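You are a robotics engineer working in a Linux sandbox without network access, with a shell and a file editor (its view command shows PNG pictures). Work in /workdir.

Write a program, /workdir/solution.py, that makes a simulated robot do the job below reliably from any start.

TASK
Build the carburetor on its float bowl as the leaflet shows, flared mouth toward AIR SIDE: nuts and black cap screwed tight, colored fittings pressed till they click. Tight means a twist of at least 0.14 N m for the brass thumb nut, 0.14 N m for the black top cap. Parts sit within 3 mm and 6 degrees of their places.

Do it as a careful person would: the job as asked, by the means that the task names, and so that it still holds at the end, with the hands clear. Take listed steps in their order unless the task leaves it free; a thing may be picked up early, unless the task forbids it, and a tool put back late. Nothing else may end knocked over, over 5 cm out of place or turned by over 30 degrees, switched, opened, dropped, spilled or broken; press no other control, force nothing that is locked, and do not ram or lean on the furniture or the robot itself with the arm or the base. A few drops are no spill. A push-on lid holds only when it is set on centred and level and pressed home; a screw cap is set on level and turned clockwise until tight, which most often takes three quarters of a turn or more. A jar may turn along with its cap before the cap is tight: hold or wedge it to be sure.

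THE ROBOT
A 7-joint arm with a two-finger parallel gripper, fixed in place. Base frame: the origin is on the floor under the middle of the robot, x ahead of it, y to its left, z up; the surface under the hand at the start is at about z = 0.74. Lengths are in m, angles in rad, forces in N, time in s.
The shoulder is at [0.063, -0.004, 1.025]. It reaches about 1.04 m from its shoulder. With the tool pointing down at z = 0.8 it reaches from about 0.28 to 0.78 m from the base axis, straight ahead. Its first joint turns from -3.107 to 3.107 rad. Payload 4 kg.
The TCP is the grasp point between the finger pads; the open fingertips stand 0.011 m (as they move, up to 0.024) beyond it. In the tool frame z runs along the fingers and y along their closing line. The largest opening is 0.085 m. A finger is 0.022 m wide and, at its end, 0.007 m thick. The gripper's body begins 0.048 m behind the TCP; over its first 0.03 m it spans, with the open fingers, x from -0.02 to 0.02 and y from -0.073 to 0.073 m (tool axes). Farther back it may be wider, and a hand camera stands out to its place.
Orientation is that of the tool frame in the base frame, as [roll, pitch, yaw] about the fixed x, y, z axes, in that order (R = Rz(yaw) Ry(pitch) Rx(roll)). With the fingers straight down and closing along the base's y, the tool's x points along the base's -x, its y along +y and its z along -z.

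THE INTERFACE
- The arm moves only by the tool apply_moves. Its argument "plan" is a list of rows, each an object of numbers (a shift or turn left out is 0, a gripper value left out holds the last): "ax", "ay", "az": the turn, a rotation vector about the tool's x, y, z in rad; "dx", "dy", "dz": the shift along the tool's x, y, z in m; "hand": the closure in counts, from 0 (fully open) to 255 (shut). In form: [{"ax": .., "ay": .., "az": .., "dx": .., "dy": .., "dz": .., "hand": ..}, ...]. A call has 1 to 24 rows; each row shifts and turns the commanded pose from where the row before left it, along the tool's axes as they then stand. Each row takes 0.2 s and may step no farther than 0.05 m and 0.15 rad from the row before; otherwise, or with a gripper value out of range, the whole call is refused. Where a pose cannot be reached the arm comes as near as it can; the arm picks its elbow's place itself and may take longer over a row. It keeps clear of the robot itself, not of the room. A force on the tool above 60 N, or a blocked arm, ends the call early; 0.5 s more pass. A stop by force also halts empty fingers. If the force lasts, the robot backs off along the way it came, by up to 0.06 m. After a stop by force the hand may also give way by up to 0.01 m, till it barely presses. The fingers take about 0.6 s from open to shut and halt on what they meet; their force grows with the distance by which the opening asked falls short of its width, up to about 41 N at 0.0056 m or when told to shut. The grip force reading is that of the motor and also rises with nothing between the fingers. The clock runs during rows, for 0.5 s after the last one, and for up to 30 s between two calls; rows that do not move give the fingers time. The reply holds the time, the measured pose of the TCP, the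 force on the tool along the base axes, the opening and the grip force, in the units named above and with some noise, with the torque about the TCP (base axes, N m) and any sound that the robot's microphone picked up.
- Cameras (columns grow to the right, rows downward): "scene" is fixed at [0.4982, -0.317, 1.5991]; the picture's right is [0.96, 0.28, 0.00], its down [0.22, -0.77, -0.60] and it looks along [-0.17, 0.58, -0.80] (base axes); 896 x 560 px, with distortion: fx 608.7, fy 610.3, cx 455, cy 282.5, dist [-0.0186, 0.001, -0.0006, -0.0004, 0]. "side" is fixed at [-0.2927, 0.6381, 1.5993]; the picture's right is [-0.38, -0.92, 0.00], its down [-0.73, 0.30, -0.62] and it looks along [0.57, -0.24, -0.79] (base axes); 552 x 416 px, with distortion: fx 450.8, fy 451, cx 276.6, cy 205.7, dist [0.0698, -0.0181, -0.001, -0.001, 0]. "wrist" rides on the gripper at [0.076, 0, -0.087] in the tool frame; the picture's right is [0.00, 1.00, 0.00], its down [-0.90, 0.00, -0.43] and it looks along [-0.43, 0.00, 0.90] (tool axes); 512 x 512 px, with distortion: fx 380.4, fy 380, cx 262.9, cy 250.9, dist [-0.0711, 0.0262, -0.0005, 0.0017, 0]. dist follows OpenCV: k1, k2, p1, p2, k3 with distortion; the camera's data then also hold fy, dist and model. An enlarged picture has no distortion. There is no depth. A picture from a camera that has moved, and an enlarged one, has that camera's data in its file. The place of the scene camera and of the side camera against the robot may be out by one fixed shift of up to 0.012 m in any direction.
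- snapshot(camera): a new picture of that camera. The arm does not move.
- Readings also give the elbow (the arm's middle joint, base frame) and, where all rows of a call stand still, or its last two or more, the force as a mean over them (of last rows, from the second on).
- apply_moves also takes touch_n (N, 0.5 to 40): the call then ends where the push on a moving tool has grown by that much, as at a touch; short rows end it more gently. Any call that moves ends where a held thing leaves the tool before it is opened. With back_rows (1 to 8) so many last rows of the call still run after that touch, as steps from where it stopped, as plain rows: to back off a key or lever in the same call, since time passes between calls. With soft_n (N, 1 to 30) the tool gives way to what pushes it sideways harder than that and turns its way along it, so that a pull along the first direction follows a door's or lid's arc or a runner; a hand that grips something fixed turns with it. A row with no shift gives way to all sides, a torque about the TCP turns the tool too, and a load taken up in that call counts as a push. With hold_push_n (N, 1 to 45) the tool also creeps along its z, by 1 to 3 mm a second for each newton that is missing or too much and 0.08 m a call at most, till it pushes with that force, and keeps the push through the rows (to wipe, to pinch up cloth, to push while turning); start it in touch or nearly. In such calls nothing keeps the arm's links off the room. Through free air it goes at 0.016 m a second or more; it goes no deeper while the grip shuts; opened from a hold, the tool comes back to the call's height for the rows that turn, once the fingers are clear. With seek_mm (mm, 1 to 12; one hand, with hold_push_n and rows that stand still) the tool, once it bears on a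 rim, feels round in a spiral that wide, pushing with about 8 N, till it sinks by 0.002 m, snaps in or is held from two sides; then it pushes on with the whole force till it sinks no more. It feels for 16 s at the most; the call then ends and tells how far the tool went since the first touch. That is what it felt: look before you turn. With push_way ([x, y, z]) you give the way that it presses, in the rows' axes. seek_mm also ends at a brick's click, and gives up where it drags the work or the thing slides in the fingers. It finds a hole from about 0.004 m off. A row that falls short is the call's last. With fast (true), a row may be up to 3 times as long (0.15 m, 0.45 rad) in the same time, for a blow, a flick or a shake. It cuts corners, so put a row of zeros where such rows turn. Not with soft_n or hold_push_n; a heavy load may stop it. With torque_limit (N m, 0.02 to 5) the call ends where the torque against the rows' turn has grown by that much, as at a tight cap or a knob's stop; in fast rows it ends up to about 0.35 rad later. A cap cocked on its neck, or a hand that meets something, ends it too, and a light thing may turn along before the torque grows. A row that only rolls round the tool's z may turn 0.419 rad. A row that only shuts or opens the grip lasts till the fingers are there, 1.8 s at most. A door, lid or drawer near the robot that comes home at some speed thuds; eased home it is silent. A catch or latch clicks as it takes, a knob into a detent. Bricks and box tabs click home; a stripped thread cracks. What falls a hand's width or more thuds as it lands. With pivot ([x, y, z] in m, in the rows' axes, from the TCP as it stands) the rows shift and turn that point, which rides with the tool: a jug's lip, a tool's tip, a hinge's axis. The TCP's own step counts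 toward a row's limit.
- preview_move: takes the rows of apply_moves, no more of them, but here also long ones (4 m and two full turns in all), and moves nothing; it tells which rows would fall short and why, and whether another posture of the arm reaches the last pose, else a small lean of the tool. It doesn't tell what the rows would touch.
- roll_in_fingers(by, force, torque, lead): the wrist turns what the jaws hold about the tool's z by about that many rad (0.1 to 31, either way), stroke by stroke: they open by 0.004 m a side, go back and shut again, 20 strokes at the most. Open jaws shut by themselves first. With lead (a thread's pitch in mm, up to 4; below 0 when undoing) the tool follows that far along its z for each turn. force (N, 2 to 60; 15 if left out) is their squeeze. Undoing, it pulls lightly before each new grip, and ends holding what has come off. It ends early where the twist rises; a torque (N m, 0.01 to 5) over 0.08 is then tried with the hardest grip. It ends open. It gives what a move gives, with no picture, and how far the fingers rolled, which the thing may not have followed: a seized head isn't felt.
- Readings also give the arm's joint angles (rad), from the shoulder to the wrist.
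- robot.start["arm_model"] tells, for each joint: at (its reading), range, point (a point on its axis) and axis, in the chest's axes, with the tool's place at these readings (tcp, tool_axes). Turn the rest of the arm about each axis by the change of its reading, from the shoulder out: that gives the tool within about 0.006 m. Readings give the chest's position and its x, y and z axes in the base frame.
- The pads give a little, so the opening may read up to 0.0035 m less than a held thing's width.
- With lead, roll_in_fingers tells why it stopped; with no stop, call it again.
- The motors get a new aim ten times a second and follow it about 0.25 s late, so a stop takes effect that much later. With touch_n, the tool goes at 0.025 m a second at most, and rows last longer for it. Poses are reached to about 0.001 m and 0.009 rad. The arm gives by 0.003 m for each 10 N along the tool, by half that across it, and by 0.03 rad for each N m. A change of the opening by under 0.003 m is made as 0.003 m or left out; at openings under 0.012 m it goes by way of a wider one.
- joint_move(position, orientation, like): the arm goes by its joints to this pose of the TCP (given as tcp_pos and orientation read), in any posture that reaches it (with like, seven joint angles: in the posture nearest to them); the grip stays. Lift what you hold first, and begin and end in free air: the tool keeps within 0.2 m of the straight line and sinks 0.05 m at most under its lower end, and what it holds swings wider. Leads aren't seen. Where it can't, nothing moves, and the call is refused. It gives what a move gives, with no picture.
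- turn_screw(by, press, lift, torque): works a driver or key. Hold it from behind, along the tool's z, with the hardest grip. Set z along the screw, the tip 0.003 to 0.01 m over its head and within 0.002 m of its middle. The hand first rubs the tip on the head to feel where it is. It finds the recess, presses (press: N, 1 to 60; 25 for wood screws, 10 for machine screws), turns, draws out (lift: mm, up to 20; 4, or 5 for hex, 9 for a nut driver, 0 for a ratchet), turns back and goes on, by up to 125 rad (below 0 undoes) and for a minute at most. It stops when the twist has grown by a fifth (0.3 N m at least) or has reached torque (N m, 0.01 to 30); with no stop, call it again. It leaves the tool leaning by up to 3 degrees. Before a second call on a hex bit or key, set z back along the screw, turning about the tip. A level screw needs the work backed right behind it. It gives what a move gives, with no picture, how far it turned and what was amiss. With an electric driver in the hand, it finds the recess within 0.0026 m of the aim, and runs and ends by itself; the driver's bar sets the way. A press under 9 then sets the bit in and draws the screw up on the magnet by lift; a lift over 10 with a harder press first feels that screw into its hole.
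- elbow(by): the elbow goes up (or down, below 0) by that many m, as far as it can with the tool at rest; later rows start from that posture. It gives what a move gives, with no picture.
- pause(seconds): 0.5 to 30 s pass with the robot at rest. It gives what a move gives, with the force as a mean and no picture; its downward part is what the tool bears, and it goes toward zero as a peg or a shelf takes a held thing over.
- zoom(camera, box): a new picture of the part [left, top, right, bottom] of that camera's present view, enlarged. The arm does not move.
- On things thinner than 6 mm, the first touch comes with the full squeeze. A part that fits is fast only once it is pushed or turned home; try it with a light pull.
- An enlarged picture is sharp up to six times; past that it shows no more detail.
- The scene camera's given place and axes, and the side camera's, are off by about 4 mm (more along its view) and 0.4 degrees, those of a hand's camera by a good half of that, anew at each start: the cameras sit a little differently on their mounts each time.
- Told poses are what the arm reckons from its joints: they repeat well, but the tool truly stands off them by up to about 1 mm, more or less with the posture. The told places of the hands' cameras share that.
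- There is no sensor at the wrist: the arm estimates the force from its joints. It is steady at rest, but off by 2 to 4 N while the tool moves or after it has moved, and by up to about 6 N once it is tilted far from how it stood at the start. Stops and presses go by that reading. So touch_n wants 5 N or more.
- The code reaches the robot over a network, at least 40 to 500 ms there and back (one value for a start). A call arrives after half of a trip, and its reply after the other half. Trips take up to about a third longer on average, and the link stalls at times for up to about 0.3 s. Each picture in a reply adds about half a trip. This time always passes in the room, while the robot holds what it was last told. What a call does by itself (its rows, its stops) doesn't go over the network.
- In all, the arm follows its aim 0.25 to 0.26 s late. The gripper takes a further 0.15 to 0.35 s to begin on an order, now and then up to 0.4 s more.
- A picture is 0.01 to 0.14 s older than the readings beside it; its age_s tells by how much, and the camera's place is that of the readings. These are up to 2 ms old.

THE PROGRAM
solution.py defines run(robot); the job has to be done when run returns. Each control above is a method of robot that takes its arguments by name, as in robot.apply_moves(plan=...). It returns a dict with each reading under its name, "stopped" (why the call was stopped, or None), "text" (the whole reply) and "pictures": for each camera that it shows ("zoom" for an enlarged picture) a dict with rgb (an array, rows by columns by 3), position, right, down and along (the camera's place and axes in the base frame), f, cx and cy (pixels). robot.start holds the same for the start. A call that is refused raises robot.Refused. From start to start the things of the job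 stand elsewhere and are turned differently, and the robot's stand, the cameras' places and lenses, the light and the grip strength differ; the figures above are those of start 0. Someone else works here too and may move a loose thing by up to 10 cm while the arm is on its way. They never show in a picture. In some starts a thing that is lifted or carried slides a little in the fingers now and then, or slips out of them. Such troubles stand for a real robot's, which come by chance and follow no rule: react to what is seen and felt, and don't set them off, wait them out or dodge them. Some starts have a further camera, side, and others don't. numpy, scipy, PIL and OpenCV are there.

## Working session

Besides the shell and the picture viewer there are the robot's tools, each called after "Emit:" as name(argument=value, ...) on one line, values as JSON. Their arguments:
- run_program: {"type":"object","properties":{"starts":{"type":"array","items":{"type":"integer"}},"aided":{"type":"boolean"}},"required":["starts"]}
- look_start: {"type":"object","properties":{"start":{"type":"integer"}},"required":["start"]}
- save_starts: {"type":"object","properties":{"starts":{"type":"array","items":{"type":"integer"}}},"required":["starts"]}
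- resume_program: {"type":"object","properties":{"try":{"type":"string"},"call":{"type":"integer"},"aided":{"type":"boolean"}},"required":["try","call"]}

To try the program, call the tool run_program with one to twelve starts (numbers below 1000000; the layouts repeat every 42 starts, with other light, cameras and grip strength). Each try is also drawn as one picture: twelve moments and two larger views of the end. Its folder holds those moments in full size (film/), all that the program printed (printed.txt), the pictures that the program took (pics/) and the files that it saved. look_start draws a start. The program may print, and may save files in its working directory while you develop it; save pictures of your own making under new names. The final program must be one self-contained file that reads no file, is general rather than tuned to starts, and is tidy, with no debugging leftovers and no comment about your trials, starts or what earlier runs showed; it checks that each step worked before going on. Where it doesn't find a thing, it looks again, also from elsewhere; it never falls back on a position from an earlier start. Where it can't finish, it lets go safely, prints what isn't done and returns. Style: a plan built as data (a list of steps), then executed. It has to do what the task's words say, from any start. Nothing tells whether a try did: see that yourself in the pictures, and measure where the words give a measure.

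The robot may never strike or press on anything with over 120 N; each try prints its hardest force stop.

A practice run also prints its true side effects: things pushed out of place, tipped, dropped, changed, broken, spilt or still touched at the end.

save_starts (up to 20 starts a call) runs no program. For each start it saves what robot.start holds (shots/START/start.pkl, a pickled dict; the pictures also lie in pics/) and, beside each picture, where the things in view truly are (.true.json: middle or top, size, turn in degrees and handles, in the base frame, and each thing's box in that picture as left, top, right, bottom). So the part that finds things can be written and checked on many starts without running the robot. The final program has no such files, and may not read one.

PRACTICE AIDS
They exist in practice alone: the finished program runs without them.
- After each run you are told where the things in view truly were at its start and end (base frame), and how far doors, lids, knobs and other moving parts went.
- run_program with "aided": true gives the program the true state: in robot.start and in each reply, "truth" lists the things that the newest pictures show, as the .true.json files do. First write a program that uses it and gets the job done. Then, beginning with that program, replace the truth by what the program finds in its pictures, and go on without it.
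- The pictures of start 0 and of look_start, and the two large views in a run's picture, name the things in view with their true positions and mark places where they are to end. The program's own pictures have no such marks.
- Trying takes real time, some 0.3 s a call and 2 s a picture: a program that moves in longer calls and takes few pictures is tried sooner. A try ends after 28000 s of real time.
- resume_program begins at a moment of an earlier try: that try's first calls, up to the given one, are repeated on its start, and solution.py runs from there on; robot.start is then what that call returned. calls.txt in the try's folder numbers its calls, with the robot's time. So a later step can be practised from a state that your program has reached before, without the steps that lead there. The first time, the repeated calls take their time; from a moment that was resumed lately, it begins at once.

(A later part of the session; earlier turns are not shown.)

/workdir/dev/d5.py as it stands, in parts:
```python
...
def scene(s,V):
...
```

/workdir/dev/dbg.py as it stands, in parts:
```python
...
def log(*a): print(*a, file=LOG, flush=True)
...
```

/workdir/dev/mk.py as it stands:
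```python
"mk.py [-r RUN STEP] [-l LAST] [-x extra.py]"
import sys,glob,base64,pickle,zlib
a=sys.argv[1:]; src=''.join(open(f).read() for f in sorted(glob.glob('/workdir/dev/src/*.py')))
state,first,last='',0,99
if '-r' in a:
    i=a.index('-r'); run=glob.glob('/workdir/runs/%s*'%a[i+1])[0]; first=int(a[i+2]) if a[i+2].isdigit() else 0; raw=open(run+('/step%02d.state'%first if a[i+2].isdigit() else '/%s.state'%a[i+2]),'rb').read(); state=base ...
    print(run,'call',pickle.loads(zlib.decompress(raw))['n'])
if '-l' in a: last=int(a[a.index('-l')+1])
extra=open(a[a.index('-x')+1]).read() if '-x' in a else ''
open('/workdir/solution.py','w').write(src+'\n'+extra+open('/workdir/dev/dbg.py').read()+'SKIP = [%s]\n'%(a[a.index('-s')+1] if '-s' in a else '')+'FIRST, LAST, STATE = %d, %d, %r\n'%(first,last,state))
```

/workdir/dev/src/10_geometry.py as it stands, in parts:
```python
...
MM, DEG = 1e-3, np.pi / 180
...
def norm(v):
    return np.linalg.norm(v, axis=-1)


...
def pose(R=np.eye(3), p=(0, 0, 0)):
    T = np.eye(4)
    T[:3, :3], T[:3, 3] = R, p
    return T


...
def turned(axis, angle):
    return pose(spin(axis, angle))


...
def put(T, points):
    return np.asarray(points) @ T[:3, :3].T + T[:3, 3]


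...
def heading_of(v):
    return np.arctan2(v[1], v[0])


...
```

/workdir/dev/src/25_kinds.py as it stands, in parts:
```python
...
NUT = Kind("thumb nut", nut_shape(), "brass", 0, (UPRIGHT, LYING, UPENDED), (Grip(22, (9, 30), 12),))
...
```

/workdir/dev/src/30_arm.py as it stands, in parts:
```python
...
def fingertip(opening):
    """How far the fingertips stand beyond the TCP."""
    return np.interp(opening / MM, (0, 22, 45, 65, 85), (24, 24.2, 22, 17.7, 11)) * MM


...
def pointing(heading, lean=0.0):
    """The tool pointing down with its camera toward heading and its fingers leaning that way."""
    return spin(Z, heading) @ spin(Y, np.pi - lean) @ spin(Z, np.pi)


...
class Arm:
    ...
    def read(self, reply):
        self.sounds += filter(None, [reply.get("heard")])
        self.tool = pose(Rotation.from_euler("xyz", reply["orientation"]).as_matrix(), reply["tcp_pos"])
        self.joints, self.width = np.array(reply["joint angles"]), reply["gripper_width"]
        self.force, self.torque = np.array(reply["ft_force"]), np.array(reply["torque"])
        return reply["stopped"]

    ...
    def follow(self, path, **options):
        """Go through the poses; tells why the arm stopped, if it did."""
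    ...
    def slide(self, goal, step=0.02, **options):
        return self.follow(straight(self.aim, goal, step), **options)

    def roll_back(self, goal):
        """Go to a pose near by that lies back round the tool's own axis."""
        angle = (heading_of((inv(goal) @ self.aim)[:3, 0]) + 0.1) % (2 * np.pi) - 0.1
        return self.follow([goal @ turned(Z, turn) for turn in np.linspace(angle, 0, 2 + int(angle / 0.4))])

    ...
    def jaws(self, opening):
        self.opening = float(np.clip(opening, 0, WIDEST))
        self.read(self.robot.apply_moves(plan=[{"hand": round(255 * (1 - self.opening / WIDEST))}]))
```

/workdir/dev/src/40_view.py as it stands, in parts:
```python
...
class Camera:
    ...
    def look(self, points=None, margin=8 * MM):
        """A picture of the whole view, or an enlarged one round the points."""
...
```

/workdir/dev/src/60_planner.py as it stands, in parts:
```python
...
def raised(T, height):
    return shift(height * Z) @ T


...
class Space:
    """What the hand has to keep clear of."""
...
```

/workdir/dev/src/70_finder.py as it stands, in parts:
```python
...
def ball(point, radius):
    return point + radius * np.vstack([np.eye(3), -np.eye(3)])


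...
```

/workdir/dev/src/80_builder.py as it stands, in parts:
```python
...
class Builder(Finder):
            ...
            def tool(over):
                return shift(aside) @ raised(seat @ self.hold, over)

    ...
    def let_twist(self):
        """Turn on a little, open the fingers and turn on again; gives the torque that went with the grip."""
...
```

```bash
cd /workdir; cat dev/dbg.py; cat dev/src/30_arm.py; cat dev/src/25_kinds.py
```

```text
# ======== development harness
import pickle, base64, zlib, traceback, os, time
np.set_printoptions(precision=1, suppress=True, linewidth=200)
LOG = open('log.txt', 'w')
def log(*a): print(*a, file=LOG, flush=True)
KN = {k.name: k for k in list(globals().values()) if isinstance(k, Kind)}
SN = {id(k.shape): k.name.split()[-1] if k is not CAP else 'topcap' for k in KN.values()}
class Tap:
    def __init__(s, robot, start=None, n=0): s.r = robot; s.start = start or robot.start; s.Refused = robot.Refused; s.n = n; s.truth = []; s.pics = 0
    def __getattr__(s, name):
        def call(**kw):
            t0 = time.time()
            try: r = getattr(s.r, name)(**kw)
            except s.Refused as e: log('  - %s REFUSED %s' % (name, str(e)[:150]), np.array(kw.get('like', [])), BB.arm.joints); raise
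            s.n += 1; w = WALL.setdefault(name, [0, 0, 0]); w[0] += 1; w[1] += time.time() - t0; w[2] += len(r.get('pictures') or ())
            if r.get('truth'): s.truth = r['truth']
            if name in ('zoom', 'snapshot'): return r
            o = {k: v for k, v in kw.items() if k not in ('plan', 'position', 'orientation', 'like')}
            if 'plan' in kw: o['n'] = len(kw['plan']); o.update({'hand': kw['plan'][0]['hand']} if 'hand' in kw['plan'][0] else {})
            extra = {k: v for k, v in r.items() if k not in KNOWN and not k.startswith('stopped')}
            log('  %d %s %s z=%.1f F=%s tz=%.3f w=%.1f g=%.0f %s %s' % (s.n, name[:5], o, (r['tcp_pos'][2] - .74) * 1000, np.array(r['ft_force']), r['torque'][2], r['gripper_width'] * 1000, r['grasp_force'], (r['stopped'] or '').replace('the force on the tool changed by as much as was asked','TOUCH').split('; the commanded')[0][:140], extra or ''))
            return r
        return call
KNOWN = {'stopped', 'text', 'time', 'tcp_pos', 'orientation', 'ft_force', 'torque', 'gripper_width', 'grasp_force', 'joint angles', 'elbow', 'pictures', 'truth', 'chest position', 'chest axes', 'mean force', "joints allow a turn about the tool's z of"}
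_fit, _look, _spot = fit, Camera.look, Scene.spot
FITS = []; WALL = {}; T0 = time.time()
def look(self, *a, **k):
    v = _look(self, *a, **k); v.n = TAP.n; v.truth = TAP.truth; return v
Camera.look = look
def fit(shape, T, views, *a, **k):
    R, m = _fit(shape, T, views, *a, **k)
    FITS.append((TAP.n, SN.get(id(shape)), T, R, float(m), [(getattr(v, 'n', -1), v.pose) for v in views])); return R, m
import re
Finder.note = lambda self, *w: log('#', re.sub(r'np.float\d+\(([^)]*)\)', r'\1', ' '.join('%.2f' % x if isinstance(x, (float, np.floating)) else str(x) for x in w)))
def save(b, name):
    st = dict(n=TAP.n, held=b.held and b.scene.things.index(b.held), things=[(t.kind.name, t.pose, t.score, t.loose) for t in b.scene.things], scene={k: v for k, v in vars(b.scene).items() if k != 'things'},
              cam={k: v for k, v in vars(b.camera).items() if k not in ('arm', 'first')}, arm={k: v for k, v in vars(b.arm).items() if k not in ('robot', 'reply')},
              own={k: v for k, v in vars(b).items() if k not in ('robot', 'arm', 'scene', 'camera', 'planner', 'held') and isinstance(v, (int, float, str, np.ndarray, np.floating, type(None)))},
              start={k: ({c: {q: (x[:, :, :] * 0 if q == 'rgb' else x) for q, x in p.items()} for c, p in v.items()} if k == 'pictures' else v) for k, v in TAP.start.items() if k != 'truth'})
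    open(name + '.state', 'wb').write(zlib.compress(pickle.dumps(st)))
def tell(b, kind):
    B = b.scene.the(BOWL).pose
    for t in TAP.truth:
        if t['name'].split()[-1] == kind.name.split()[-1] and norm(np.array(t['centre']) - B[:3, 3]) < .2:
            log('# truth', t['name'], put(inv(B), t['centre'])[:2] / MM, 'z', [round((z - .74) * 1000) for z in t['foot_top_z']], 'tilt', t['tilt'], *(['yaw %.1f' % ((t['yaw'] - heading_of(B[:3, 0]) / DEG + 90) % 180 - 90)] if kind.sides else []))
_do, _survey = Builder.do, Builder.survey
def do(self, step, *a, **k):
    n = PLAN.index(step)
    if n < FIRST or n in SKIP: return
    log('==', n, step.name, 'call', TAP.n, 'cpu %.0f' % time.process_time(), 'wall %.0f' % (time.time() - T0)); save(self, 'step%02d' % n)
    if n > LAST: raise SystemError('end of test')
    try: return _do(self, step, *a, **k)
    finally: tell(self, step.kind)
def survey(self):
    global BB; BB = self
    if not STATE:
        _survey(self); B = inv(self.scene.the(BOWL).pose)
        log('error', self.camera.error * 1000, 'table %.4f' % self.scene.table, 'clutter', len(self.scene.clutter))
        for t in self.scene.things: log('thing', t.kind.name, '%.2f' % t.score, put(B, t.middle) / MM, 'up %.1f' % t.pose[2, 2], '%.0f' % (heading_of((B @ t.pose)[:3, 0]) / DEG))
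        return
    st = ST; self.scene.things = [Thing(KN[k], *r) for k, *r in st['things']]
    vars(self.scene).update(st['scene']); vars(self.camera).update(st['cam']); vars(self.arm).update(st['arm']); vars(self).update(st['own'])
    self.held = None if st.get('held') is None else self.scene.things[st['held']]
    if 'experiment' in globals(): experiment(self); raise SystemError
Builder.do, Builder.survey = do, survey
_mh = Builder.measure_hold
def measure_hold(self, view):
    _mh(self, view); p = self.held
    c = [t for t in view.truth if t['name'].split()[-1] == p.kind.name.split()[-1] and norm(np.array(t['centre']) - p.middle) < .04]
    if c:
        m = (p.corners.min(0) + p.corners.max(0)) / 2; e = (m - c[0]['centre']) / MM
        log('#   err', e, 'tilt %.0f/%.0f' % (between(p.pose[:3, 2], Z) / DEG, c[0]['tilt']), '!!' if norm(e) > 2.5 else '')
Builder.measure_hold = measure_hold
_line_up = Builder.line_up
def line_up(self, place):
    r = _line_up(self, place); self.seat_ = r[0]; save(self, 'line%d' % TAP.n); return r
Builder.line_up = line_up
_run = run
def run(robot):
    global TAP, ST
    ST = pickle.loads(zlib.decompress(base64.b64decode(STATE))) if STATE else None
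    TAP = Tap(robot, ST and ST['start'], ST['n'] if ST else 0)
    try: _run(TAP)
    except SystemError: pass
    except Exception: log(traceback.format_exc()); print(traceback.format_exc()[-300:])
    pickle.dump(FITS, open('fits.pkl', 'wb')); log('cpu %.0f' % time.process_time(), 'calls', TAP.n, 'wall %.0f' % (time.time() - T0), {k: np.round(v) for k, v in WALL.items()})


# ----------------------------------------------------------------- the arm

WIDEST = 85 * MM


def fingertip(opening):
    """How far the fingertips stand beyond the TCP."""
    return np.interp(opening / MM, (0, 22, 45, 65, 85), (24, 24.2, 22, 17.7, 11)) * MM


@cache
def hand_shape(opening):
    """Blocks round the fingers, the gripper, its camera and the wrist."""
    half, tip = opening / 2 / MM, fingertip(opening) / MM
    hand = Shape()
    for side in (-1, 1):
        for wide, inner, outer, back, front in ((11, half, half + 7.5, tip - 38, tip),
                                                (8, half, half + 13, tip - 40, tip - 7),
                                                (14, half, half + 28, tip - 54, tip - 39),
                                                (20, 0, max(63, half + 32), -104, tip - 66),
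                                                (20, half, half + 32, tip - 66, tip - 54)):
            hand.block(None, (-wide, side * inner, back), (wide, side * outer, front))
    hand.block(None, (-53, -17, -125), (98, 17, -84))
    hand.block(None, (0, -48, -165), (77, 48, -138))
    for x, y in ((47, 24), (24, 47), (40, 40)):
        hand.block(None, (-x, -y, -360), (x, y, -100))
    return hand


@cache
def releasing_shape(width):
    """The room that the hand needs to hold a part of this width and to let it go."""
    hand = Shape()
    hand.blocks = hand_shape(width).blocks[:10] + hand_shape(width + 7 * MM).blocks
    return hand


def pointing(heading, lean=0.0):
    """The tool pointing down with its camera toward heading and its fingers leaning that way."""
    return spin(Z, heading) @ spin(Y, np.pi - lean) @ spin(Z, np.pi)


def straight(start, goal, step=0.045, turn=0.14):
    """Poses on the straight way from start to goal, without the start."""
    move = untwist(inv(start) @ goal)
    count = 1 + int(max(norm(move[:3]) / step, norm(move[3:]) / turn))
    return [start @ twist(move * (k + 1) / count) for k in range(count)]


class Arm:
    """The robot, with the pose that it was last told (aim) and the pose that it reads (tool)."""

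    def __init__(self, robot):
        self.robot = robot
        model = robot.start["arm_model"]
        chest = pose(np.array(robot.start["chest axes"]).T, robot.start["chest position"])
        joints, tcp = put(chest, model["point"]), put(chest, model["tcp"])
        self.shoulder = np.r_[joints[0, :2], joints[1, 2]]
        self.links = norm(np.diff([self.shoulder, joints[3], joints[5], tcp], axis=0))
        self.limits = np.array(model["range"])
        self.sounds = []
        self.read(robot.start)
        self.aim, self.opening = self.tool, WIDEST

    def read(self, reply):
        self.sounds += filter(None, [reply.get("heard")])
        self.tool = pose(Rotation.from_euler("xyz", reply["orientation"]).as_matrix(), reply["tcp_pos"])
        self.joints, self.width = np.array(reply["joint angles"]), reply["gripper_width"]
        self.force, self.torque = np.array(reply["ft_force"]), np.array(reply["torque"])
        return reply["stopped"]

    def outward(self, point):
        return heading_of(point - self.shoulder)

    def forward(self, q):
        upper = spin(Z, q[0]) @ spin(Y, q[1])
        fore = upper @ spin(Z, -q[2]) @ spin(Y, q[3])
        tool = fore @ spin(Z, -q[4]) @ spin(Y, q[5]) @ spin(Z, np.pi - q[6])
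        return pose(tool, self.shoulder + self.links @ [upper[:, 2], fore[:, 2], tool[:, 2]])

    def solve(self, poses):
        """Joint angles with the elbow up for each pose, and how awkward they are (inf: out of reach)."""
        poses = np.reshape(poses, (-1, 4, 4))
        upper, fore, hand = self.links
        wrist = poses[:, :3, 3] - hand * poses[:, :3, 2] - self.shoulder
        span, out = norm(wrist), unit(wrist)
        q1 = np.arctan2(out[:, 1], out[:, 0])
        q2 = np.arccos(out[:, 2]) - np.arccos(np.clip((upper ** 2 + span ** 2 - fore ** 2) / (2 * upper * span), -1, 1))
        q4 = np.arccos(np.clip((span ** 2 - upper ** 2 - fore ** 2) / (2 * upper * fore), -1, 1))
        rest = (spin(Z, q1) @ spin(Y, q2 + q4)).transpose(0, 2, 1) @ poses[:, :3, :3]
        q5 = -np.arctan2(rest[:, 1, 2], rest[:, 0, 2])
        q6 = np.arccos(np.clip(rest[:, 2, 2], -1, 1))
        q7 = wrap(np.pi - np.arctan2(rest[:, 2, 1], -rest[:, 2, 0]))
        q = np.stack([q1, q2, 0 * q1, q4, q5, q6, q7], 1)
        room = np.minimum(q - self.limits[:, 0], self.limits[:, 1] - q)
        cost = 2 * (np.maximum(0.7 - room, 0) ** 2).sum(1) + 0.1 * q5 ** 2 + 0.02 * q7 ** 2
        cost[(room.min(1) < 0.1) | (q4 < 0.25) | (q6 < 0.25) | (abs(q5) > 1.7) | (norm(wrist[:, :2]) < 0.17)] = np.inf
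        return q, cost

    def swing(self, way):
        """The tool's poses as the arm goes by its joints from where it is through these poses."""
        joints, poses = np.vstack([self.joints, self.solve(way)[0]]), []
        error = (self.aim - self.forward(self.joints))[:3, 3]
        for a, b in zip(joints, joints[1:]):
            shares = np.linspace(0, 1, 3 + int(abs(b - a) @ (40, 40, 20, 30, 15, 15, 7)))[1:]
            poses += [shift(error * (1 - t)) @ self.forward(a + (b - a) * t) for t in shares]
            error = np.zeros(3)
        return poses

    def reaches(self, poses):
        return np.isfinite(self.solve(poses)[1])

    def follow(self, path, **options):
        """Go through the poses; tells why the arm stopped, if it did."""
        for first in range(0, len(path), 24):
            part = path[first:first + 24]
            rows = [dict(zip(("dx", "dy", "dz", "ax", "ay", "az"), map(float, untwist(inv(a) @ b))))
                    for a, b in zip([self.aim] + part, part)]
            stopped = self.read(self.robot.apply_moves(plan=rows, **options))
            self.aim = part[-1]
            if stopped:
                self.aim = self.tool
                return stopped
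        return None

    def slide(self, goal, step=0.02, **options):
        return self.follow(straight(self.aim, goal, step), **options)

    def roll_back(self, goal):
        """Go to a pose near by that lies back round the tool's own axis."""
        angle = (heading_of((inv(goal) @ self.aim)[:3, 0]) + 0.1) % (2 * np.pi) - 0.1
        return self.follow([goal @ turned(Z, turn) for turn in np.linspace(angle, 0, 2 + int(angle / 0.4))])

    def go(self, goal):
        """Go by the joints; tells why the arm stopped, if it did."""
        angles, joints = Rotation.from_matrix(goal[:3, :3]).as_euler("xyz"), self.solve(goal)[0][0]
        try:
            stopped = self.read(self.robot.joint_move(position=goal[:3, 3].tolist(), orientation=angles.tolist(), like=joints.tolist()))
        except self.robot.Refused:
            way = [self.aim] + self.swing([goal])[1:-1:2] + [goal]
            return self.follow([T for a, b in zip(way, way[1:]) for T in straight(a, b)])
        self.aim = self.tool if stopped else goal
        return stopped

    def jaws(self, opening):
        self.opening = float(np.clip(opening, 0, WIDEST))
        self.read(self.robot.apply_moves(plan=[{"hand": round(255 * (1 - self.opening / WIDEST))}]))


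@dataclass
class Grip:
    """Where the fingers can take a part (mm): its width, the stretch of its axis that has this width,
    how much of that the pads had best cover, and the closing line (None: any)."""
    width: float
    zone: tuple
    bite: float
    across: np.ndarray = None


@dataclass(eq=False)
class Kind:
    """A sort of thing. sides: how often it looks the same in a turn about its axis (0: round)."""
    name: str
    shape: Shape
    colour: str
    sides: int = 0
    tilts: tuple = ((0, 0),)
    grips: tuple = ()
    peg: float = 0
    reversible: bool = False
    squeeze: float = 8
    sure: float = 0.62

    @cached_property
    def rests(self):
        """Its poses at rest on a level top, with its middle over the origin."""
        rests = []
        for about_x, about_y in self.tilts:
            T = turned(Y, about_y * DEG) @ turned(X, about_x * DEG)
            rests.append(shift(-np.r_[put(T, self.shape.middle)[:2], put(T, self.shape.corners)[:, 2].min()]) @ T)
        return rests


@dataclass(eq=False)
class Thing:
    kind: Kind
    pose: np.ndarray
    score: float = 0
    loose: bool = True

    @property
    def middle(self):
        return put(self.pose, self.kind.shape.middle)

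    @property
    def corners(self):
        return put(self.pose, self.kind.shape.corners)

    def covers(self, point):
        return (abs(put(inv(self.pose), point)[:2]) < self.kind.shape.corners[:, :2].max(0)).all()


UPRIGHT, LYING, UPENDED = (0, 0), (0, 90), (0, 180)
BOWL = Kind("float bowl", bowl_shape(), "wood", 2)
RACK = Kind("rack", rack_shape(), "teak", 2)
CRADLE = Kind("cradle", cradle_shape(), "teak", 2)
STAND = Kind("leaflet stand", stand_shape(), "steel", 1)
FLOAT = Kind("float", float_shape(), "black", 2, (UPRIGHT, LYING, (90, 0)),
             (Grip(24, (0, 24), 8, X), Grip(42, (0, 24), 8, Y)), reversible=True)
GASKET = Kind("gasket", gasket_shape(), "mint", 2, (UPRIGHT,), (Grip(56, (0, 3), 1.5, Y),), reversible=True, squeeze=2, sure=0.45)
BODY = Kind("carburetor body", body_shape(), "steel", 1, (UPRIGHT,), (Grip(41, (46, 68), 15, X),), sure=0.45)
NUT = Kind("thumb nut", nut_shape(), "brass", 0, (UPRIGHT, LYING, UPENDED), (Grip(22, (9, 30), 12),))
INLET = Kind("white fuel inlet", inlet_shape(), "steel", 0, (LYING,), (Grip(14, (9, 23), 8),), 9)
CHOKE = Kind("blue choke plunger", choke_shape(), "blue", 0, ((0, 92), UPENDED), (Grip(16, (13, 25), 9),), 9)
VENT = Kind("yellow vent cap", vent_shape(), "brass", 0, ((0, 84), UPENDED), (Grip(17, (14, 25), 8),), 9)
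SLIDE = Kind("throttle slide", slide_shape(), "dusk", 0, (UPRIGHT, LYING), (Grip(32, (0, 58), 10),), sure=0.45)
NEEDLE = Kind("jet needle", needle_shape(), "brass", 0, ((0, 86),), (Grip(10, (54.5, 66), 7),), 25, sure=0.45)
SPRING = Kind("slide spring", spring_shape(), "wire", 0, (UPRIGHT, LYING), (Grip(20, (0, 23), 8),), reversible=True)
CAP = Kind("black top cap", cap_shape(), "black", 0, (UPRIGHT, LYING), (Grip(48, (0, 25), 11),), squeeze=2.5)
BOOT = Kind("red cable boot", boot_shape(), "red", 0, (UPRIGHT, LYING), (Grip(16, (0, 16), 10),))


@dataclass
class Step:
    """One step of the leaflet. Lengths are in mm.

    seat: the part's place on the thing that it goes onto. entry: how far over its seat it first meets that thing.
    stop: how far over its seat it comes to rest until it is pressed or screwed. drop: how far over its seat
    it may be let go. lean: how far the hand may lean (degrees). pitch: of its thread.
    """
    name: str
    way: str
    kind: Kind
    onto: Kind
    seat: tuple
    entry: float
    stop: float = 0
    drop: float = 0
    lean: float = 30
    pitch: float = 0


def in_boss(boss):
    return *boss[:2], boss[2] - 9


PLAN = [
    Step("first float on its pin", "square", FLOAT, BOWL, (PINS[0], 0, 24), entry=28, drop=20),
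    Step("second float on its pin", "square", FLOAT, BOWL, (PINS[1], 0, 24), entry=28, drop=20),
    Step("gasket over the studs", "set", GASKET, BOWL, (0, 0, 52), entry=22, drop=5),
    Step("body over the studs", "set", BODY, BOWL, (0, 0, 55), entry=19),
    Step("first thumb nut", "screw", NUT, BOWL, (STUDS[0], 0, 59.5), entry=14.5, stop=6, lean=0, pitch=1),
    Step("second thumb nut", "screw", NUT, BOWL, (STUDS[1], 0, 59.5), entry=14.5, stop=6, lean=0, pitch=1),
    Step("white inlet in the side boss", "press", INLET, BODY, in_boss(INLET_BOSS), entry=9, stop=1, drop=4, lean=45),
    Step("blue choke in the rear boss", "press", CHOKE, BODY, in_boss(CHOKE_BOSS), entry=9, stop=1, drop=4, lean=45),
    Step("yellow vent in the front boss", "press", VENT, BODY, in_boss(VENT_BOSS), entry=9, stop=1, drop=4, lean=45),
    Step("slide in the tower", "set", SLIDE, BODY, (0, 0, 12), entry=66, drop=30),
    Step("needle in the slide", "set", NEEDLE, BODY, (0, 0, 10), entry=60, drop=30),
    Step("spring in the slide", "set", SPRING, BODY, (0, 0, 64.5), entry=14, drop=8),
    Step("black cap on the tower", "screw", CAP, BODY, (0, 0, 68.7), entry=10, stop=6, lean=0, pitch=2),
    Step("red boot on the cap", "press", BOOT, CAP, (0, 0, 25.5), entry=11, stop=2, drop=4, lean=60),
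]
```

```bash
cd /workdir; ls runs/032_start42; grep -n "twist" runs/032_start42/*.txt | cut -c1-200 | head -70
```

```text
calls.txt
film
film.png
fits.pkl
line1012.state
line1037.state
line1130.state
line131.state
line156.state
line184.state
line209.state
line235.state
line533.state
line559.state
line60.state
line807.state
line843.state
line867.state
line891.state
line90.state
line926.state
line959.state
line985.state
log.txt
pics
printed.txt
solution.py
step00.state
step01.state
step02.state
step03.state
step04.state
step05.state
step06.state
step07.state
step08.state
step09.state
step10.state
step11.state
step12.state
step13.state
runs/032_start42/log.txt:402:# twist 0.13 [ -1.   7.  10.  -5.  -6. -13.]
runs/032_start42/log.txt:413:# twist 0.13 [-12. -10.   5. -18. -19. -20.]
runs/032_start42/log.txt:424:# twist 0.07 [-10.  -4.  10.  -5. -10. -10.]
runs/032_start42/log.txt:435:# twist 0.06 [ 0.  0. 15. -1.  4. -7.]
runs/032_start42/log.txt:446:# twist 0.20 [ -4.   0.   5. -17. -20. -22.]
runs/032_start42/log.txt:457:# twist 0.12 [ -7.  -4.   2. -12. -15. -17.]
runs/032_start42/log.txt:468:# twist 0.06 [-11. -12.  13.  -5. -12. -10.]
runs/032_start42/log.txt:479:# twist 0.10 [ -4.   0.  -2. -11. -11. -15.]
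runs/032_start42/log.txt:490:# twist 0.11 [ -7.  -9.  10. -15. -11. -13.]
runs/032_start42/log.txt:501:# twist 0.18 [  5.  -2.  -2. -14. -17. -21.]
runs/032_start42/log.txt:512:# twist 0.14 [ -2.  -5.   6. -15. -17. -12.]
runs/032_start42/log.txt:523:# twist 0.10 [ -8.  -5.  -9. -21. -18. -14.]
runs/032_start42/log.txt:534:# twist 0.15 [ -1.   2.  -2. -19. -11. -15.]
runs/032_start42/log.txt:545:# twist 0.16 [  1.  -1.   2. -18. -12. -16.]
runs/032_start42/log.txt:556:# twist 0.03 [ -4.  -7. -12. -13. -12.  -6.]
runs/032_start42/log.txt:567:# twist 0.22 [16. 18. 20. -6. -6.  1.]
runs/032_start42/log.txt:578:# twist 0.17 [  3.   1.   9.  -9. -15. -14.]
runs/032_start42/log.txt:760:# twist 0.23 [  5.   6.   4. -18. -20. -16.]
runs/032_start42/log.txt:771:# twist 0.14 [  5.  10.   3. -14.  -5.  -5.]
runs/032_start42/log.txt:782:# twist 0.11 [11.  0.  5. -5. -5. -6.]
runs/032_start42/log.txt:793:# twist 0.11 [  7.   0.  -3. -14. -12.  -3.]
runs/032_start42/log.txt:804:# twist 0.18 [18. 14. 14.  3. -5. -6.]
runs/032_start42/log.txt:815:# twist 0.20 [  4.  -1.  -4. -21. -24. -16.]
runs/032_start42/log.txt:826:# twist 0.10 [11. 14.  5.  0.  3. -2.]
runs/032_start42/log.txt:837:# twist 0.05 [-2.  1.  3. -5. -3. -6.]
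runs/032_start42/log.txt:848:# twist 0.23 [  7.  19.   9. -12. -13.  -8.]
runs/032_start42/log.txt:859:# twist 0.10 [11. -7.  2. -9. -6. -8.]
runs/032_start42/log.txt:870:# twist 0.16 [  9.   7.  -3. -13. -12. -10.]
runs/032_start42/log.txt:881:# twist 0.15 [  6.   8.   0. -10.  -9. -13.]
runs/032_start42/log.txt:1247:# twist -0.05 [-12. -10. -19. -11.  -7.  -8.]
runs/032_start42/log.txt:1258:# twist 0.30 [ 0. 32. 41. -8. -4. -6.]
runs/032_start42/log.txt:1269:# twist 0.53 [  5.  50.  55. -15. -19. -15.]
runs/032_start42/log.txt:1280:# twist 0.27 [  6.  15.  16. -17. -12. -14.]
```

```bash
cd /workdir; sed -n '325,402p' runs/032_start42/log.txt | cut -c1-170; sed -n '556,600p' runs/032_start42/log.txt | cut -c1-170; cat dev/exp/nut3.py dev/exp/nut4.py | head -80
```

```text
  272 apply {'n': 1, 'hand': 213} z=104.2 F=[2.8 1.2 1.2] tz=-0.110 w=21.6 g=28  
  273 apply {'torque_limit': 0.4, 'n': 6} z=104.0 F=[4.  2.  1.7] tz=-0.220 w=21.6 g=28  
  274 apply {'n': 1, 'hand': 168} z=103.2 F=[ 3.1 -1.3 -0.1] tz=-0.160 w=28.8 g=0  
  275 apply {'n': 5} z=105.1 F=[ 1.3 -2.1 -0.4] tz=-0.080 w=28.8 g=0  
  276 apply {'n': 1, 'hand': 213} z=104.6 F=[1.9 0.8 2.4] tz=-0.220 w=22.1 g=28  
  277 apply {'torque_limit': 0.4, 'n': 6} z=104.4 F=[4.5 1.5 1.4] tz=-0.090 w=22.1 g=28  
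  278 apply {'n': 1, 'hand': 168} z=103.5 F=[ 2.2 -1.9  1.5] tz=-0.150 w=28.8 g=0  
  279 apply {'n': 5} z=104.0 F=[ 1.  -0.7  2.6] tz=-0.110 w=28.8 g=0  
  280 apply {'n': 1, 'hand': 213} z=104.1 F=[1.2 1.  0.4] tz=-0.120 w=22.1 g=29  
  281 apply {'torque_limit': 0.4, 'n': 6} z=103.7 F=[1.3 3.8 0.6] tz=-0.160 w=22.1 g=28  
  282 apply {'n': 1, 'hand': 168} z=103.7 F=[-0.8 -0.1  0.5] tz=-0.180 w=28.8 g=0  
  283 apply {'n': 5} z=104.1 F=[ 1.  -1.   0.9] tz=-0.160 w=28.8 g=0  
  284 apply {'n': 1, 'hand': 213} z=103.8 F=[2.5 1.6 1.4] tz=-0.150 w=21.6 g=29  
  285 apply {'torque_limit': 0.4, 'n': 6} z=103.6 F=[2.5 2.9 1. ] tz=-0.220 w=21.6 g=29  
  286 apply {'n': 1, 'hand': 168} z=103.0 F=[ 0.6 -0.8 -0.5] tz=-0.220 w=28.8 g=0  
  287 apply {'n': 5} z=103.9 F=[ 2.6 -1.8  1.1] tz=-0.170 w=28.8 g=0  
  288 apply {'n': 1, 'hand': 213} z=104.1 F=[ 3.   0.9 -0.5] tz=-0.200 w=21.6 g=28  
  289 apply {'torque_limit': 0.4, 'n': 6} z=103.9 F=[ 2.1  0.4 -0.4] tz=-0.160 w=21.6 g=29  
  290 apply {'n': 1, 'hand': 168} z=102.7 F=[ 1.8 -0.5 -0.5] tz=-0.140 w=28.8 g=0  
  291 apply {'n': 5} z=103.4 F=[ 1.2 -0.3 -0.9] tz=-0.070 w=28.8 g=0  
  292 apply {'n': 1, 'hand': 213} z=102.9 F=[1.2 2.7 0. ] tz=-0.140 w=22.1 g=28  
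  293 apply {'torque_limit': 0.4, 'n': 6} z=102.7 F=[3.2 0.  0.9] tz=-0.070 w=22.1 g=28  
  294 apply {'n': 1, 'hand': 168} z=103.0 F=[ 0.7 -0.7  0.2] tz=-0.060 w=29.3 g=0  
  295 apply {'n': 5} z=104.0 F=[ 1.4 -1.7  0.9] tz=-0.010 w=29.3 g=0  
  296 apply {'n': 1, 'hand': 213} z=103.2 F=[1.9 0.6 0.1] tz=0.020 w=22.1 g=32  
  297 apply {'torque_limit': 0.4, 'n': 6} z=103.1 F=[2.7 3.9 1.5] tz=-0.150 w=22.1 g=32  
  298 apply {'n': 1, 'hand': 168} z=103.1 F=[-0.1 -0.1  2. ] tz=-0.210 w=29.3 g=0  
  299 apply {'n': 5} z=102.5 F=[ 3.5 -2.2 -0.8] tz=-0.110 w=29.3 g=0  
  300 apply {'n': 1, 'hand': 213} z=103.4 F=[1.  0.4 0.7] tz=-0.120 w=22.1 g=28  
  301 apply {'torque_limit': 0.4, 'n': 6} z=103.1 F=[2.4 2.5 1.7] tz=-0.110 w=22.1 g=28  
  302 apply {'n': 1, 'hand': 168} z=103.1 F=[ 0.9 -1.3  1.4] tz=-0.090 w=29.3 g=0  
  303 apply {'n': 5} z=102.2 F=[-0.6 -2.7 -0.4] tz=-0.060 w=29.3 g=0  
  304 apply {'n': 1, 'hand': 213} z=103.1 F=[2.1 0.5 1.9] tz=-0.020 w=21.6 g=28  
  305 apply {'torque_limit': 0.4, 'n': 6} z=102.8 F=[3.1 2.9 2.2] tz=-0.110 w=21.6 g=28  
  306 apply {'n': 1, 'hand': 168} z=102.7 F=[ 2.4 -1.6  2.3] tz=-0.120 w=28.8 g=0  
  307 apply {'n': 5} z=103.3 F=[ 0.9 -0.6  0. ] tz=-0.300 w=28.8 g=0  
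  308 apply {'n': 1, 'hand': 213} z=102.8 F=[2.  1.5 1.7] tz=-0.290 w=21.6 g=28  
  309 apply {'torque_limit': 0.4, 'n': 6} z=102.6 F=[3.9 2.9 0.7] tz=-0.150 w=21.6 g=28  
  310 apply {'n': 1, 'hand': 168} z=102.0 F=[2.9 0.9 0.4] tz=-0.210 w=28.8 g=0  
  311 apply {'n': 5} z=103.2 F=[ 0.5 -0.5 -1. ] tz=-0.250 w=28.8 g=0  
  312 apply {'n': 1, 'hand': 213} z=102.8 F=[ 2.8  1.3 -0.2] tz=-0.360 w=22.1 g=28  
  313 apply {'torque_limit': 0.4, 'n': 6} z=102.6 F=[4.  2.5 0.9] tz=-0.060 w=22.1 g=28  
  314 apply {'n': 1, 'hand': 168} z=101.7 F=[-1.4 -1.3  1.1] tz=-0.100 w=28.8 g=0  
  315 apply {'n': 5} z=102.4 F=[ 1.1 -0.4  0.8] tz=-0.120 w=28.8 g=0  
  316 apply {'n': 1, 'hand': 213} z=102.2 F=[ 1.4  2.5 -0.3] tz=-0.120 w=22.1 g=28  
  317 apply {'torque_limit': 0.4, 'n': 6} z=102.0 F=[2.1 2.1 0.5] tz=-0.120 w=22.1 g=28  
  318 apply {'n': 1, 'hand': 168} z=101.9 F=[1.1 0.8 1.3] tz=-0.060 w=28.8 g=0  
  319 apply {'n': 5} z=102.6 F=[ 2.3 -1.   2.5] tz=-0.050 w=28.8 g=0  
  320 apply {'n': 1, 'hand': 213} z=102.2 F=[2.2 0.9 0.3] tz=-0.060 w=21.6 g=28  
  321 apply {'torque_limit': 0.4, 'n': 6} z=102.0 F=[4.1 1.6 3.9] tz=-0.250 w=21.6 g=28  
  322 apply {'n': 1, 'hand': 168} z=101.2 F=[ 2.  -1.2  2.2] tz=-0.210 w=28.8 g=0  
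  323 apply {'n': 5} z=102.1 F=[ 2.8 -1.8 -0.4] tz=-0.240 w=28.8 g=0  
  324 apply {'n': 1, 'hand': 213} z=101.8 F=[ 2.9  1.5 -1.2] tz=-0.180 w=21.6 g=28  
  325 apply {'torque_limit': 0.4, 'n': 6} z=101.6 F=[ 4.3  0.8 -0.1] tz=-0.130 w=21.6 g=28  
  326 apply {'n': 1, 'hand': 168} z=101.5 F=[ 1.1 -2.  -0.1] tz=-0.160 w=28.8 g=0  
  327 apply {'n': 5} z=101.4 F=[ 2.2 -1.6  0.7] tz=-0.090 w=28.8 g=0  
  328 apply {'n': 1, 'hand': 213} z=101.7 F=[2.3 2.  1.9] tz=-0.080 w=22.1 g=29  
  329 apply {'torque_limit': 0.4, 'n': 6} z=101.6 F=[2.  3.6 1.8] tz=-0.130 w=21.6 g=28  
  330 apply {'n': 1, 'hand': 168} z=101.0 F=[ 1.2 -0.8 -2.3] tz=-0.130 w=29.3 g=0  
  331 apply {'n': 5} z=101.5 F=[ 2.6 -1.   1.5] tz=-0.120 w=29.3 g=0  
  332 apply {'n': 1, 'hand': 213} z=101.7 F=[3.1 2.3 0.1] tz=-0.160 w=22.1 g=29  
  333 apply {'torque_limit': 0.4, 'n': 6} z=101.6 F=[4.3 2.4 0.6] tz=-0.140 w=22.1 g=28  
  334 apply {'n': 1, 'hand': 168} z=100.8 F=[ 2.  -1.9  2.8] tz=-0.150 w=29.3 g=0  
  335 apply {'n': 5} z=101.2 F=[-0.6 -1.5  0.5] tz=-0.260 w=29.3 g=0  
  336 apply {'n': 1, 'hand': 213} z=101.2 F=[ 0.4 -0.2  1.4] tz=-0.180 w=22.1 g=29  
  337 apply {'torque_limit': 0.4, 'n': 6} z=101.3 F=[ 5.9 -0.1  2.2] tz=0.070 w=22.1 g=27  
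  338 apply {'n': 1, 'hand': 168} z=100.3 F=[ 1.1  1.1 -0.5] tz=-0.110 w=28.8 g=0  
  339 apply {'n': 5} z=101.9 F=[0.9 0.4 2.4] tz=-0.110 w=28.8 g=0  
  340 apply {'n': 1, 'hand': 213} z=100.3 F=[-0.1  1.6  0.6] tz=-0.240 w=22.1 g=28  
  341 apply {'torque_limit': 0.4, 'n': 5} z=100.9 F=[ 0.8 -1.4 -1.8] tz=-0.180 w=21.6 g=29 stopped in row 5: the torque grew by the amount asked 
  342 apply {'n': 1} z=100.7 F=[ 0.2 -1.9  0.4] tz=-0.010 w=22.1 g=29  
  343 apply {'n': 1} z=100.7 F=[ 1.  -0.6  1.5] tz=0.070 w=22.1 g=29  
  344 apply {'n': 1} z=100.7 F=[ 2.  -1.5  1.4] tz=0.100 w=22.1 g=29  
  345 apply {'n': 1, 'hand': 168} z=100.7 F=[ 1.4 -0.6  1. ] tz=-0.020 w=29.3 g=0  
  346 apply {'n': 1} z=100.9 F=[2.6 0.3 1.4] tz=-0.050 w=29.3 g=0  
  347 apply {'n': 1} z=100.8 F=[ 1.7 -1.9  0.1] tz=-0.060 w=29.3 g=0  
  348 apply {'n': 1} z=100.6 F=[ 0.4 -0.6  1.4] tz=-0.130 w=29.3 g=0  
# twist 0.13 [ -1.   7.  10.  -5.  -6. -13.]
# twist 0.03 [ -4.  -7. -12. -13. -12.  -6.]
  489 apply {'n': 3} z=99.8 F=[-0.4 -1.4 -0.1] tz=-0.090 w=28.8 g=0  
  490 apply {'n': 1, 'hand': 255} z=100.2 F=[1.9 0.1 1.1] tz=-0.160 w=22.1 g=35  
  491 apply {'torque_limit': 0.4, 'n': 5} z=99.3 F=[ 2.1 -1.  -0.5] tz=-0.400 w=21.6 g=36 stopped in row 5: the torque grew by the amount asked 
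  492 apply {'n': 1} z=99.2 F=[1.2 2.3 1.7] tz=0.160 w=22.1 g=36  
  493 apply {'n': 1} z=99.2 F=[ 0.2 -0.9  0.3] tz=0.180 w=22.1 g=36  
  494 apply {'n': 1} z=99.2 F=[ 0.3 -1.5  2.6] tz=0.200 w=22.1 g=35  
  495 apply {'n': 1, 'hand': 168} z=99.3 F=[ 0.3 -0.8  2.2] tz=-0.020 w=28.8 g=0  
  496 apply {'n': 1} z=99.1 F=[ 1.6 -1.1  0. ] tz=-0.060 w=28.8 g=0  
  497 apply {'n': 1} z=99.3 F=[ 2.1 -1.5  1.2] tz=-0.060 w=28.8 g=0  
  498 apply {'n': 1} z=99.3 F=[ 0.9 -0.5  1.9] tz=0.010 w=28.8 g=0  
# twist 0.22 [16. 18. 20. -6. -6.  1.]
  499 apply {'n': 5} z=99.4 F=[ 1.7 -1.2  0.9] tz=-0.110 w=28.8 g=0  
  500 apply {'n': 1, 'hand': 255} z=99.4 F=[ 2.3 -1.8  1.7] tz=-0.160 w=22.1 g=36  
  501 apply {'torque_limit': 0.4, 'n': 5} z=98.6 F=[3.1 0.3 0.5] tz=0.170 w=22.1 g=36  
  502 apply {'n': 1} z=98.7 F=[5.9 0.3 1. ] tz=0.030 w=22.1 g=36  
  503 apply {'n': 1} z=98.7 F=[ 3.8  1.1 -0.1] tz=0.010 w=21.6 g=36  
  504 apply {'n': 1} z=98.7 F=[5.8 0.  0.6] tz=0.090 w=21.6 g=36  
  505 apply {'n': 1, 'hand': 168} z=99.2 F=[ 1.6 -1.1  1.1] tz=-0.050 w=28.8 g=0  
  506 apply {'n': 1} z=98.9 F=[ 1.6 -0.2  1.4] tz=-0.090 w=28.8 g=0  
  507 apply {'n': 1} z=99.0 F=[ 1.5 -0.5  0.6] tz=-0.150 w=28.8 g=0  
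  508 apply {'n': 1} z=99.1 F=[3.2 0.2 1.1] tz=-0.140 w=28.8 g=0  
# twist 0.17 [  3.   1.   9.  -9. -15. -14.]
  509 apply {'n': 1, 'hand': 165} z=99.2 F=[3.1 0.2 1.2] tz=-0.140 w=28.8 g=0  
  510 apply {'n': 6} z=144.5 F=[ 2.2 -1.9 -0.5] tz=-0.070 w=28.8 g=0  
# check 0.99 [ 0.1 -0.5 -0.6 -0.   0.2  0. ]
# truth brass thumb nut [-63.6  -0.2] z [60, 90] tilt 0
== 5 second thumb nut call 511 cpu 79 wall 1049
  512 joint {} z=122.1 F=[ 2.  -1.  -0.2] tz=-0.130 w=28.8 g=0  
  513 joint {} z=99.6 F=[ 2.1 -2.6 -0.5] tz=-0.140 w=28.8 g=0  
  515 joint {} z=95.5 F=[ 2.5 -2.8 -0.3] tz=0.030 w=28.8 g=0  
# examine thumb nut [(0.85, 0.97, 0.0), (0.39, 0.54, 1.0), (0.85, 0.97, 0.0), (0.62, 0.77, -1.0), (0.45, 0.55, -0.0), (0.45, 0.55, 0.0)]
# grasp (22, -60, 11.5, 2.5, 0) 0
  517 apply {'n': 1, 'hand': 156} z=95.4 F=[ 2.5 -2.8 -0.3] tz=0.030 w=32.9 g=0  
  518 joint {} z=84.6 F=[ 2.7 -1.4 -2.1] tz=0.150 w=32.9 g=0  
# confirm 0.97 [-0.   0.3  0. ]
  520 apply {'n': 2} z=62.4 F=[ 2.7 -1.5 -1.9] tz=0.220 w=32.9 g=0  
  521 apply {'touch_n': 6, 'n': 13} z=29.2 F=[1.  0.3 0.7] tz=0.120 w=32.9 g=0  
# confirm 0.99 [ 0.1 -0.3 -0.1]
# off [ 0.3 -0.2 -0. ]
  523 apply {'n': 1, 'hand': 213} z=29.3 F=[1.  0.4 0.8] tz=0.110 w=22.1 g=28  
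  524 apply {'n': 2} z=38.4 F=[ 1.7 -2.2 -3.7] tz=0.040 w=22.1 g=28  
  525 apply {'n': 6} z=69.3 F=[ 1.2 -0.4 -1.5] tz=0.110 w=22.1 g=29  
# hold 1.00 [-0.  -0.2  0.1  0.1  0.2  0.1]
#   err [ 0.9  1.2 -1.3] tilt 90/90 
def nutz(b, part, seat):
    aim = b.arm.aim; v = b.camera.look(put(seat, ball(.02 * Z, .03))); off = (v.tool - aim)[:3, 3] / MM
    res = []
    for dz in (0, 3, 6):
        T, m = fit(part.kind.shape, raised(seat, dz * MM), [v], (.3, .3, 5, .3, .3, 0), screens=b.screens(part))
        res.append((round(float(m), 2), round(float((T - seat)[2, 3] / MM), 2)))
    t = [t for t in TAP.truth if t['name'].split()[-1] == part.kind.name.split()[-1] and norm(np.array(t['centre'][:2]) - seat[:2, 3]) < .01]
    log('# nut', max(res), [(x['foot_top_z'][0], x['yaw'], x['tilt']) for x in t], 'hand', (v.tool - seat)[:3, 3] / MM, 'yaw %.1f' % (heading_of(v.tool[:3, 0]) / DEG))
    return max(res)[1] * MM
def experiment(self):
    arm, part, seat = self.arm, self.held, self.seat_
    arm.slide(raised(seat @ self.hold, -3 * MM), 1.5 * MM, touch_n=TOUCH)
    h = nutz(self, part, seat)
    first, angle = self.planner.arc(arm.aim, self.grip, Space(self.scene, part), 2 * MM)
    log('arc', heading_of(first[:3, 0]) / DEG, angle / DEG, 'hold', self.hold[:3, 3] / MM)
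    arm.slide(arm.aim @ turned(Z, 30 * DEG))
    for by in (0.5, 1.0, 2.0, 4.0, 31, 10):
        t0 = arm.reply['time']
        r = self.robot.roll_in_fingers(by=by, force=15, lead=1.0, torque=0.3); arm.read(r)
        log('dt', r['time'] - t0, r['text'].split('time:')[0], r['text'].split('chest axes')[1][50:])
        nutz(self, part, seat)
def nutz(b, part, seat):
    aim = b.arm.aim; v = b.camera.look(put(seat, ball(.02 * Z, .03))); off = (v.tool - aim)[:3, 3] / MM
    res = []
    for dz in (0, 3, 6):
        T, m = fit(part.kind.shape, raised(seat, dz * MM), [v], (.3, .3, 5, .3, .3, 0), screens=b.screens(part))
        res.append((round(float(m), 2), round(float((T - seat)[2, 3] / MM), 2)))
    t = [t for t in TAP.truth if t['name'].split()[-1] == part.kind.name.split()[-1] and norm(np.array(t['centre'][:2]) - seat[:2, 3]) < .01]
    log('# nut', max(res), [(x['foot_top_z'][0], x['yaw'], x['tilt']) for x in t], 'hand', (v.tool - seat)[:3, 3] / MM, 'yaw %.1f' % (heading_of(v.tool[:3, 0]) / DEG))
    return max(res)[1] * MM

def experiment(self):
    arm, part, seat = self.arm, self.held, self.seat_
    arm.jaws(self.grip + 7 * MM); nutz(self, part, seat)
    first, angle = self.planner.arc(arm.aim, self.grip, Space(self.scene, part), 2 * MM)
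    first = pose(pointing(heading_of(first[:3, 0])), (*seat[:2, 3], seat[2, 3] + 39 * MM))
    for shut, limit in ((0, .1), (0, .15), (0, .2), (1, .15), (1, .2), (1, .25), (1, .3), (1, .4), (1, .5), (1, .7)):
        arm.slide(first)
        if shut: arm.jaws(0)
        stopped = arm.follow([first @ turned(Z, 3 * DEG * (k + 1)) for k in range(20)], torque_limit=limit)
        tz = []
        for k in range(4): tz.append(self.robot.r.pause(seconds=.5)['torque'][2])
        log('#', shut, limit, tz)
        if shut: arm.jaws(self.grip + 7 * MM); nutz(self, part, seat)
    log('undo')
    for limit in (.1, .15, .2, .25, .3):
        arm.slide(first @ turned(Z, 1)); arm.jaws(0)
        stopped = arm.follow([first @ turned(Z, 1 - 1.5 * DEG * (k + 1)) for k in range(20)], torque_limit=limit)
        arm.jaws(self.grip + 7 * MM); nutz(self, part, seat)
```

```bash
cd /workdir; cat > dev/exp/nut6.py <<'EOF'
def nutz(b, part, seat, tag=''):
    v = b.camera.look(put(seat, ball(.02 * Z, .03)))
    t = [t for t in TAP.truth if t['name'].split()[-1] == part.kind.name.split()[-1] and norm(np.array(t['centre'][:2]) - seat[:2, 3]) < .01]
    log('# nut', tag, [(x['foot_top_z'][0], x['yaw'], x['tilt']) for x in t], 'hand', (v.tool - seat)[:3, 3] / MM, 'yaw %.1f' % (heading_of(v.tool[:3, 0]) / DEG))

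def experiment(self):
    arm = self.arm
    part = [t for t in self.scene.things if t.kind is NUT and not t.loose][0]
    seat = part.pose; self.grip = 22 * MM; space = Space(self.scene, part)
    grip = part.kind.grips[0]
    deep = pose(pointing(0), ((grip.zone[1] - grip.bite - 1) * MM + fingertip(self.grip)) * Z)
    start, arc = self.planner.arc(seat @ deep, self.grip, space, 2 * MM)
    log('arc', arc / DEG)
    arm.slide(raised(arm.aim, -45 * MM)); nutz(self, part, seat, 'first')
    for k in range(8):
        arm.roll_back(start); arm.jaws(self.grip - 8 * MM if k < 4 else 0)
        turns = np.linspace(0, arc - 24 * DEG, 2 + int((arc - 24 * DEG) / .3))
        arm.follow([start @ turned(Z, t) for t in turns], torque_limit=.4)
        self.let_twist(); nutz(self, part, seat, k)
    for torque in (0.15, 0.2, 0.3, 0.5):
        arm.roll_back(start); arm.slide(start @ turned(Z, arc / 2)); 
        t0 = time.time()
        r = self.robot.roll_in_fingers(by=0.6, force=30, lead=1.0, torque=torque); arm.read(r); arm.aim = arm.tool
        log('roll', torque, r['text'].split('time:')[0][:400], r['text'].split('chest axes')[1][50:400])
        nutz(self, part, seat, torque)
EOF
python3 dev/mk.py -r 032_start42 5 -x dev/exp/nut6.py; python3 dev/mk.py -r 032_start42 5 -x dev/exp/nut6.py
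```

```text
/workdir/runs/032_start42 call 511
/workdir/runs/032_start42 call 511
```

Emit:
resume_program(try="032_start42", call=511, aided=true)

```text
start 42: the program ran to its end; ended at 1098 s after 106 calls; force stops 1, the hardest at 74 N; side effects: none; picture: runs/033_start42/film.png
truly, at the start (base frame, m): black float middle [0.199, 0.536, 0.752], turned -26.0 degrees; black float middle [0.05, 0.708, 0.752], turned -46.0 degrees; green bowl gasket middle [0.071, 0.537, 0.755], turned -45.0 degrees; carburetor body middle [0.216, 0.371, 0.779], turned -81.0 degrees; throttle slide middle [0.566, 0.161, 0.769], turned 58.0 degrees; brass jet needle middle [0.553, 0.298, 0.778], turned -45.0 degrees; slide spring middle [0.381, 0.256, 0.752], turned 115.0 degrees; brass thumb nut middle [0.269, 0.567, 0.751], turned 107.0 degrees; brass thumb nut middle [0.181, 0.668, 0.751], turned -107.0 degrees; black top cap middle [0.617, 0.038, 0.758], turned -176.0 degrees; red cable boot middle [0.482, 0.135, 0.748], turned -155.0 degrees; blue choke plunger middle [0.341, 0.217, 0.748], turned -100.0 degrees; yellow vent cap middle [0.636, 0.212, 0.773], turned -45.0 degrees; white fuel inlet middle [0.679, 0.17, 0.779], turned -45.0 degrees
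truly, at the end (base frame, m): black float middle [0.423, 0.425, 0.776], turned -46.0 degrees; black float middle [0.446, 0.402, 0.776], turned -45.0 degrees; green bowl gasket middle [0.434, 0.414, 0.794], turned -45.0 degrees; carburetor body middle [0.434, 0.412, 0.834], turned -45.0 degrees; throttle slide middle [0.566, 0.161, 0.769], turned 58.0 degrees; brass jet needle middle [0.553, 0.298, 0.778], turned -45.0 degrees; slide spring middle [0.381, 0.256, 0.752], turned 115.0 degrees; brass thumb nut middle [0.269, 0.567, 0.751], turned 107.0 degrees; brass thumb nut middle [0.39, 0.459, 0.815], turned -91.0 degrees; black top cap middle [0.617, 0.038, 0.758], turned -176.0 degrees; red cable boot middle [0.482, 0.135, 0.748], turned -155.0 degrees; blue choke plunger middle [0.341, 0.217, 0.748], turned -100.0 degrees; yellow vent cap middle [0.636, 0.212, 0.773], turned -45.0 degrees; white fuel inlet middle [0.679, 0.17, 0.779], turned -45.0 degrees; carburetor leaflet middle [0.437, 0.718, 0.873], turned -44.0 degrees; tip-up leaflet middle [0.761, 0.401, 0.873], turned 135.0 degrees
```

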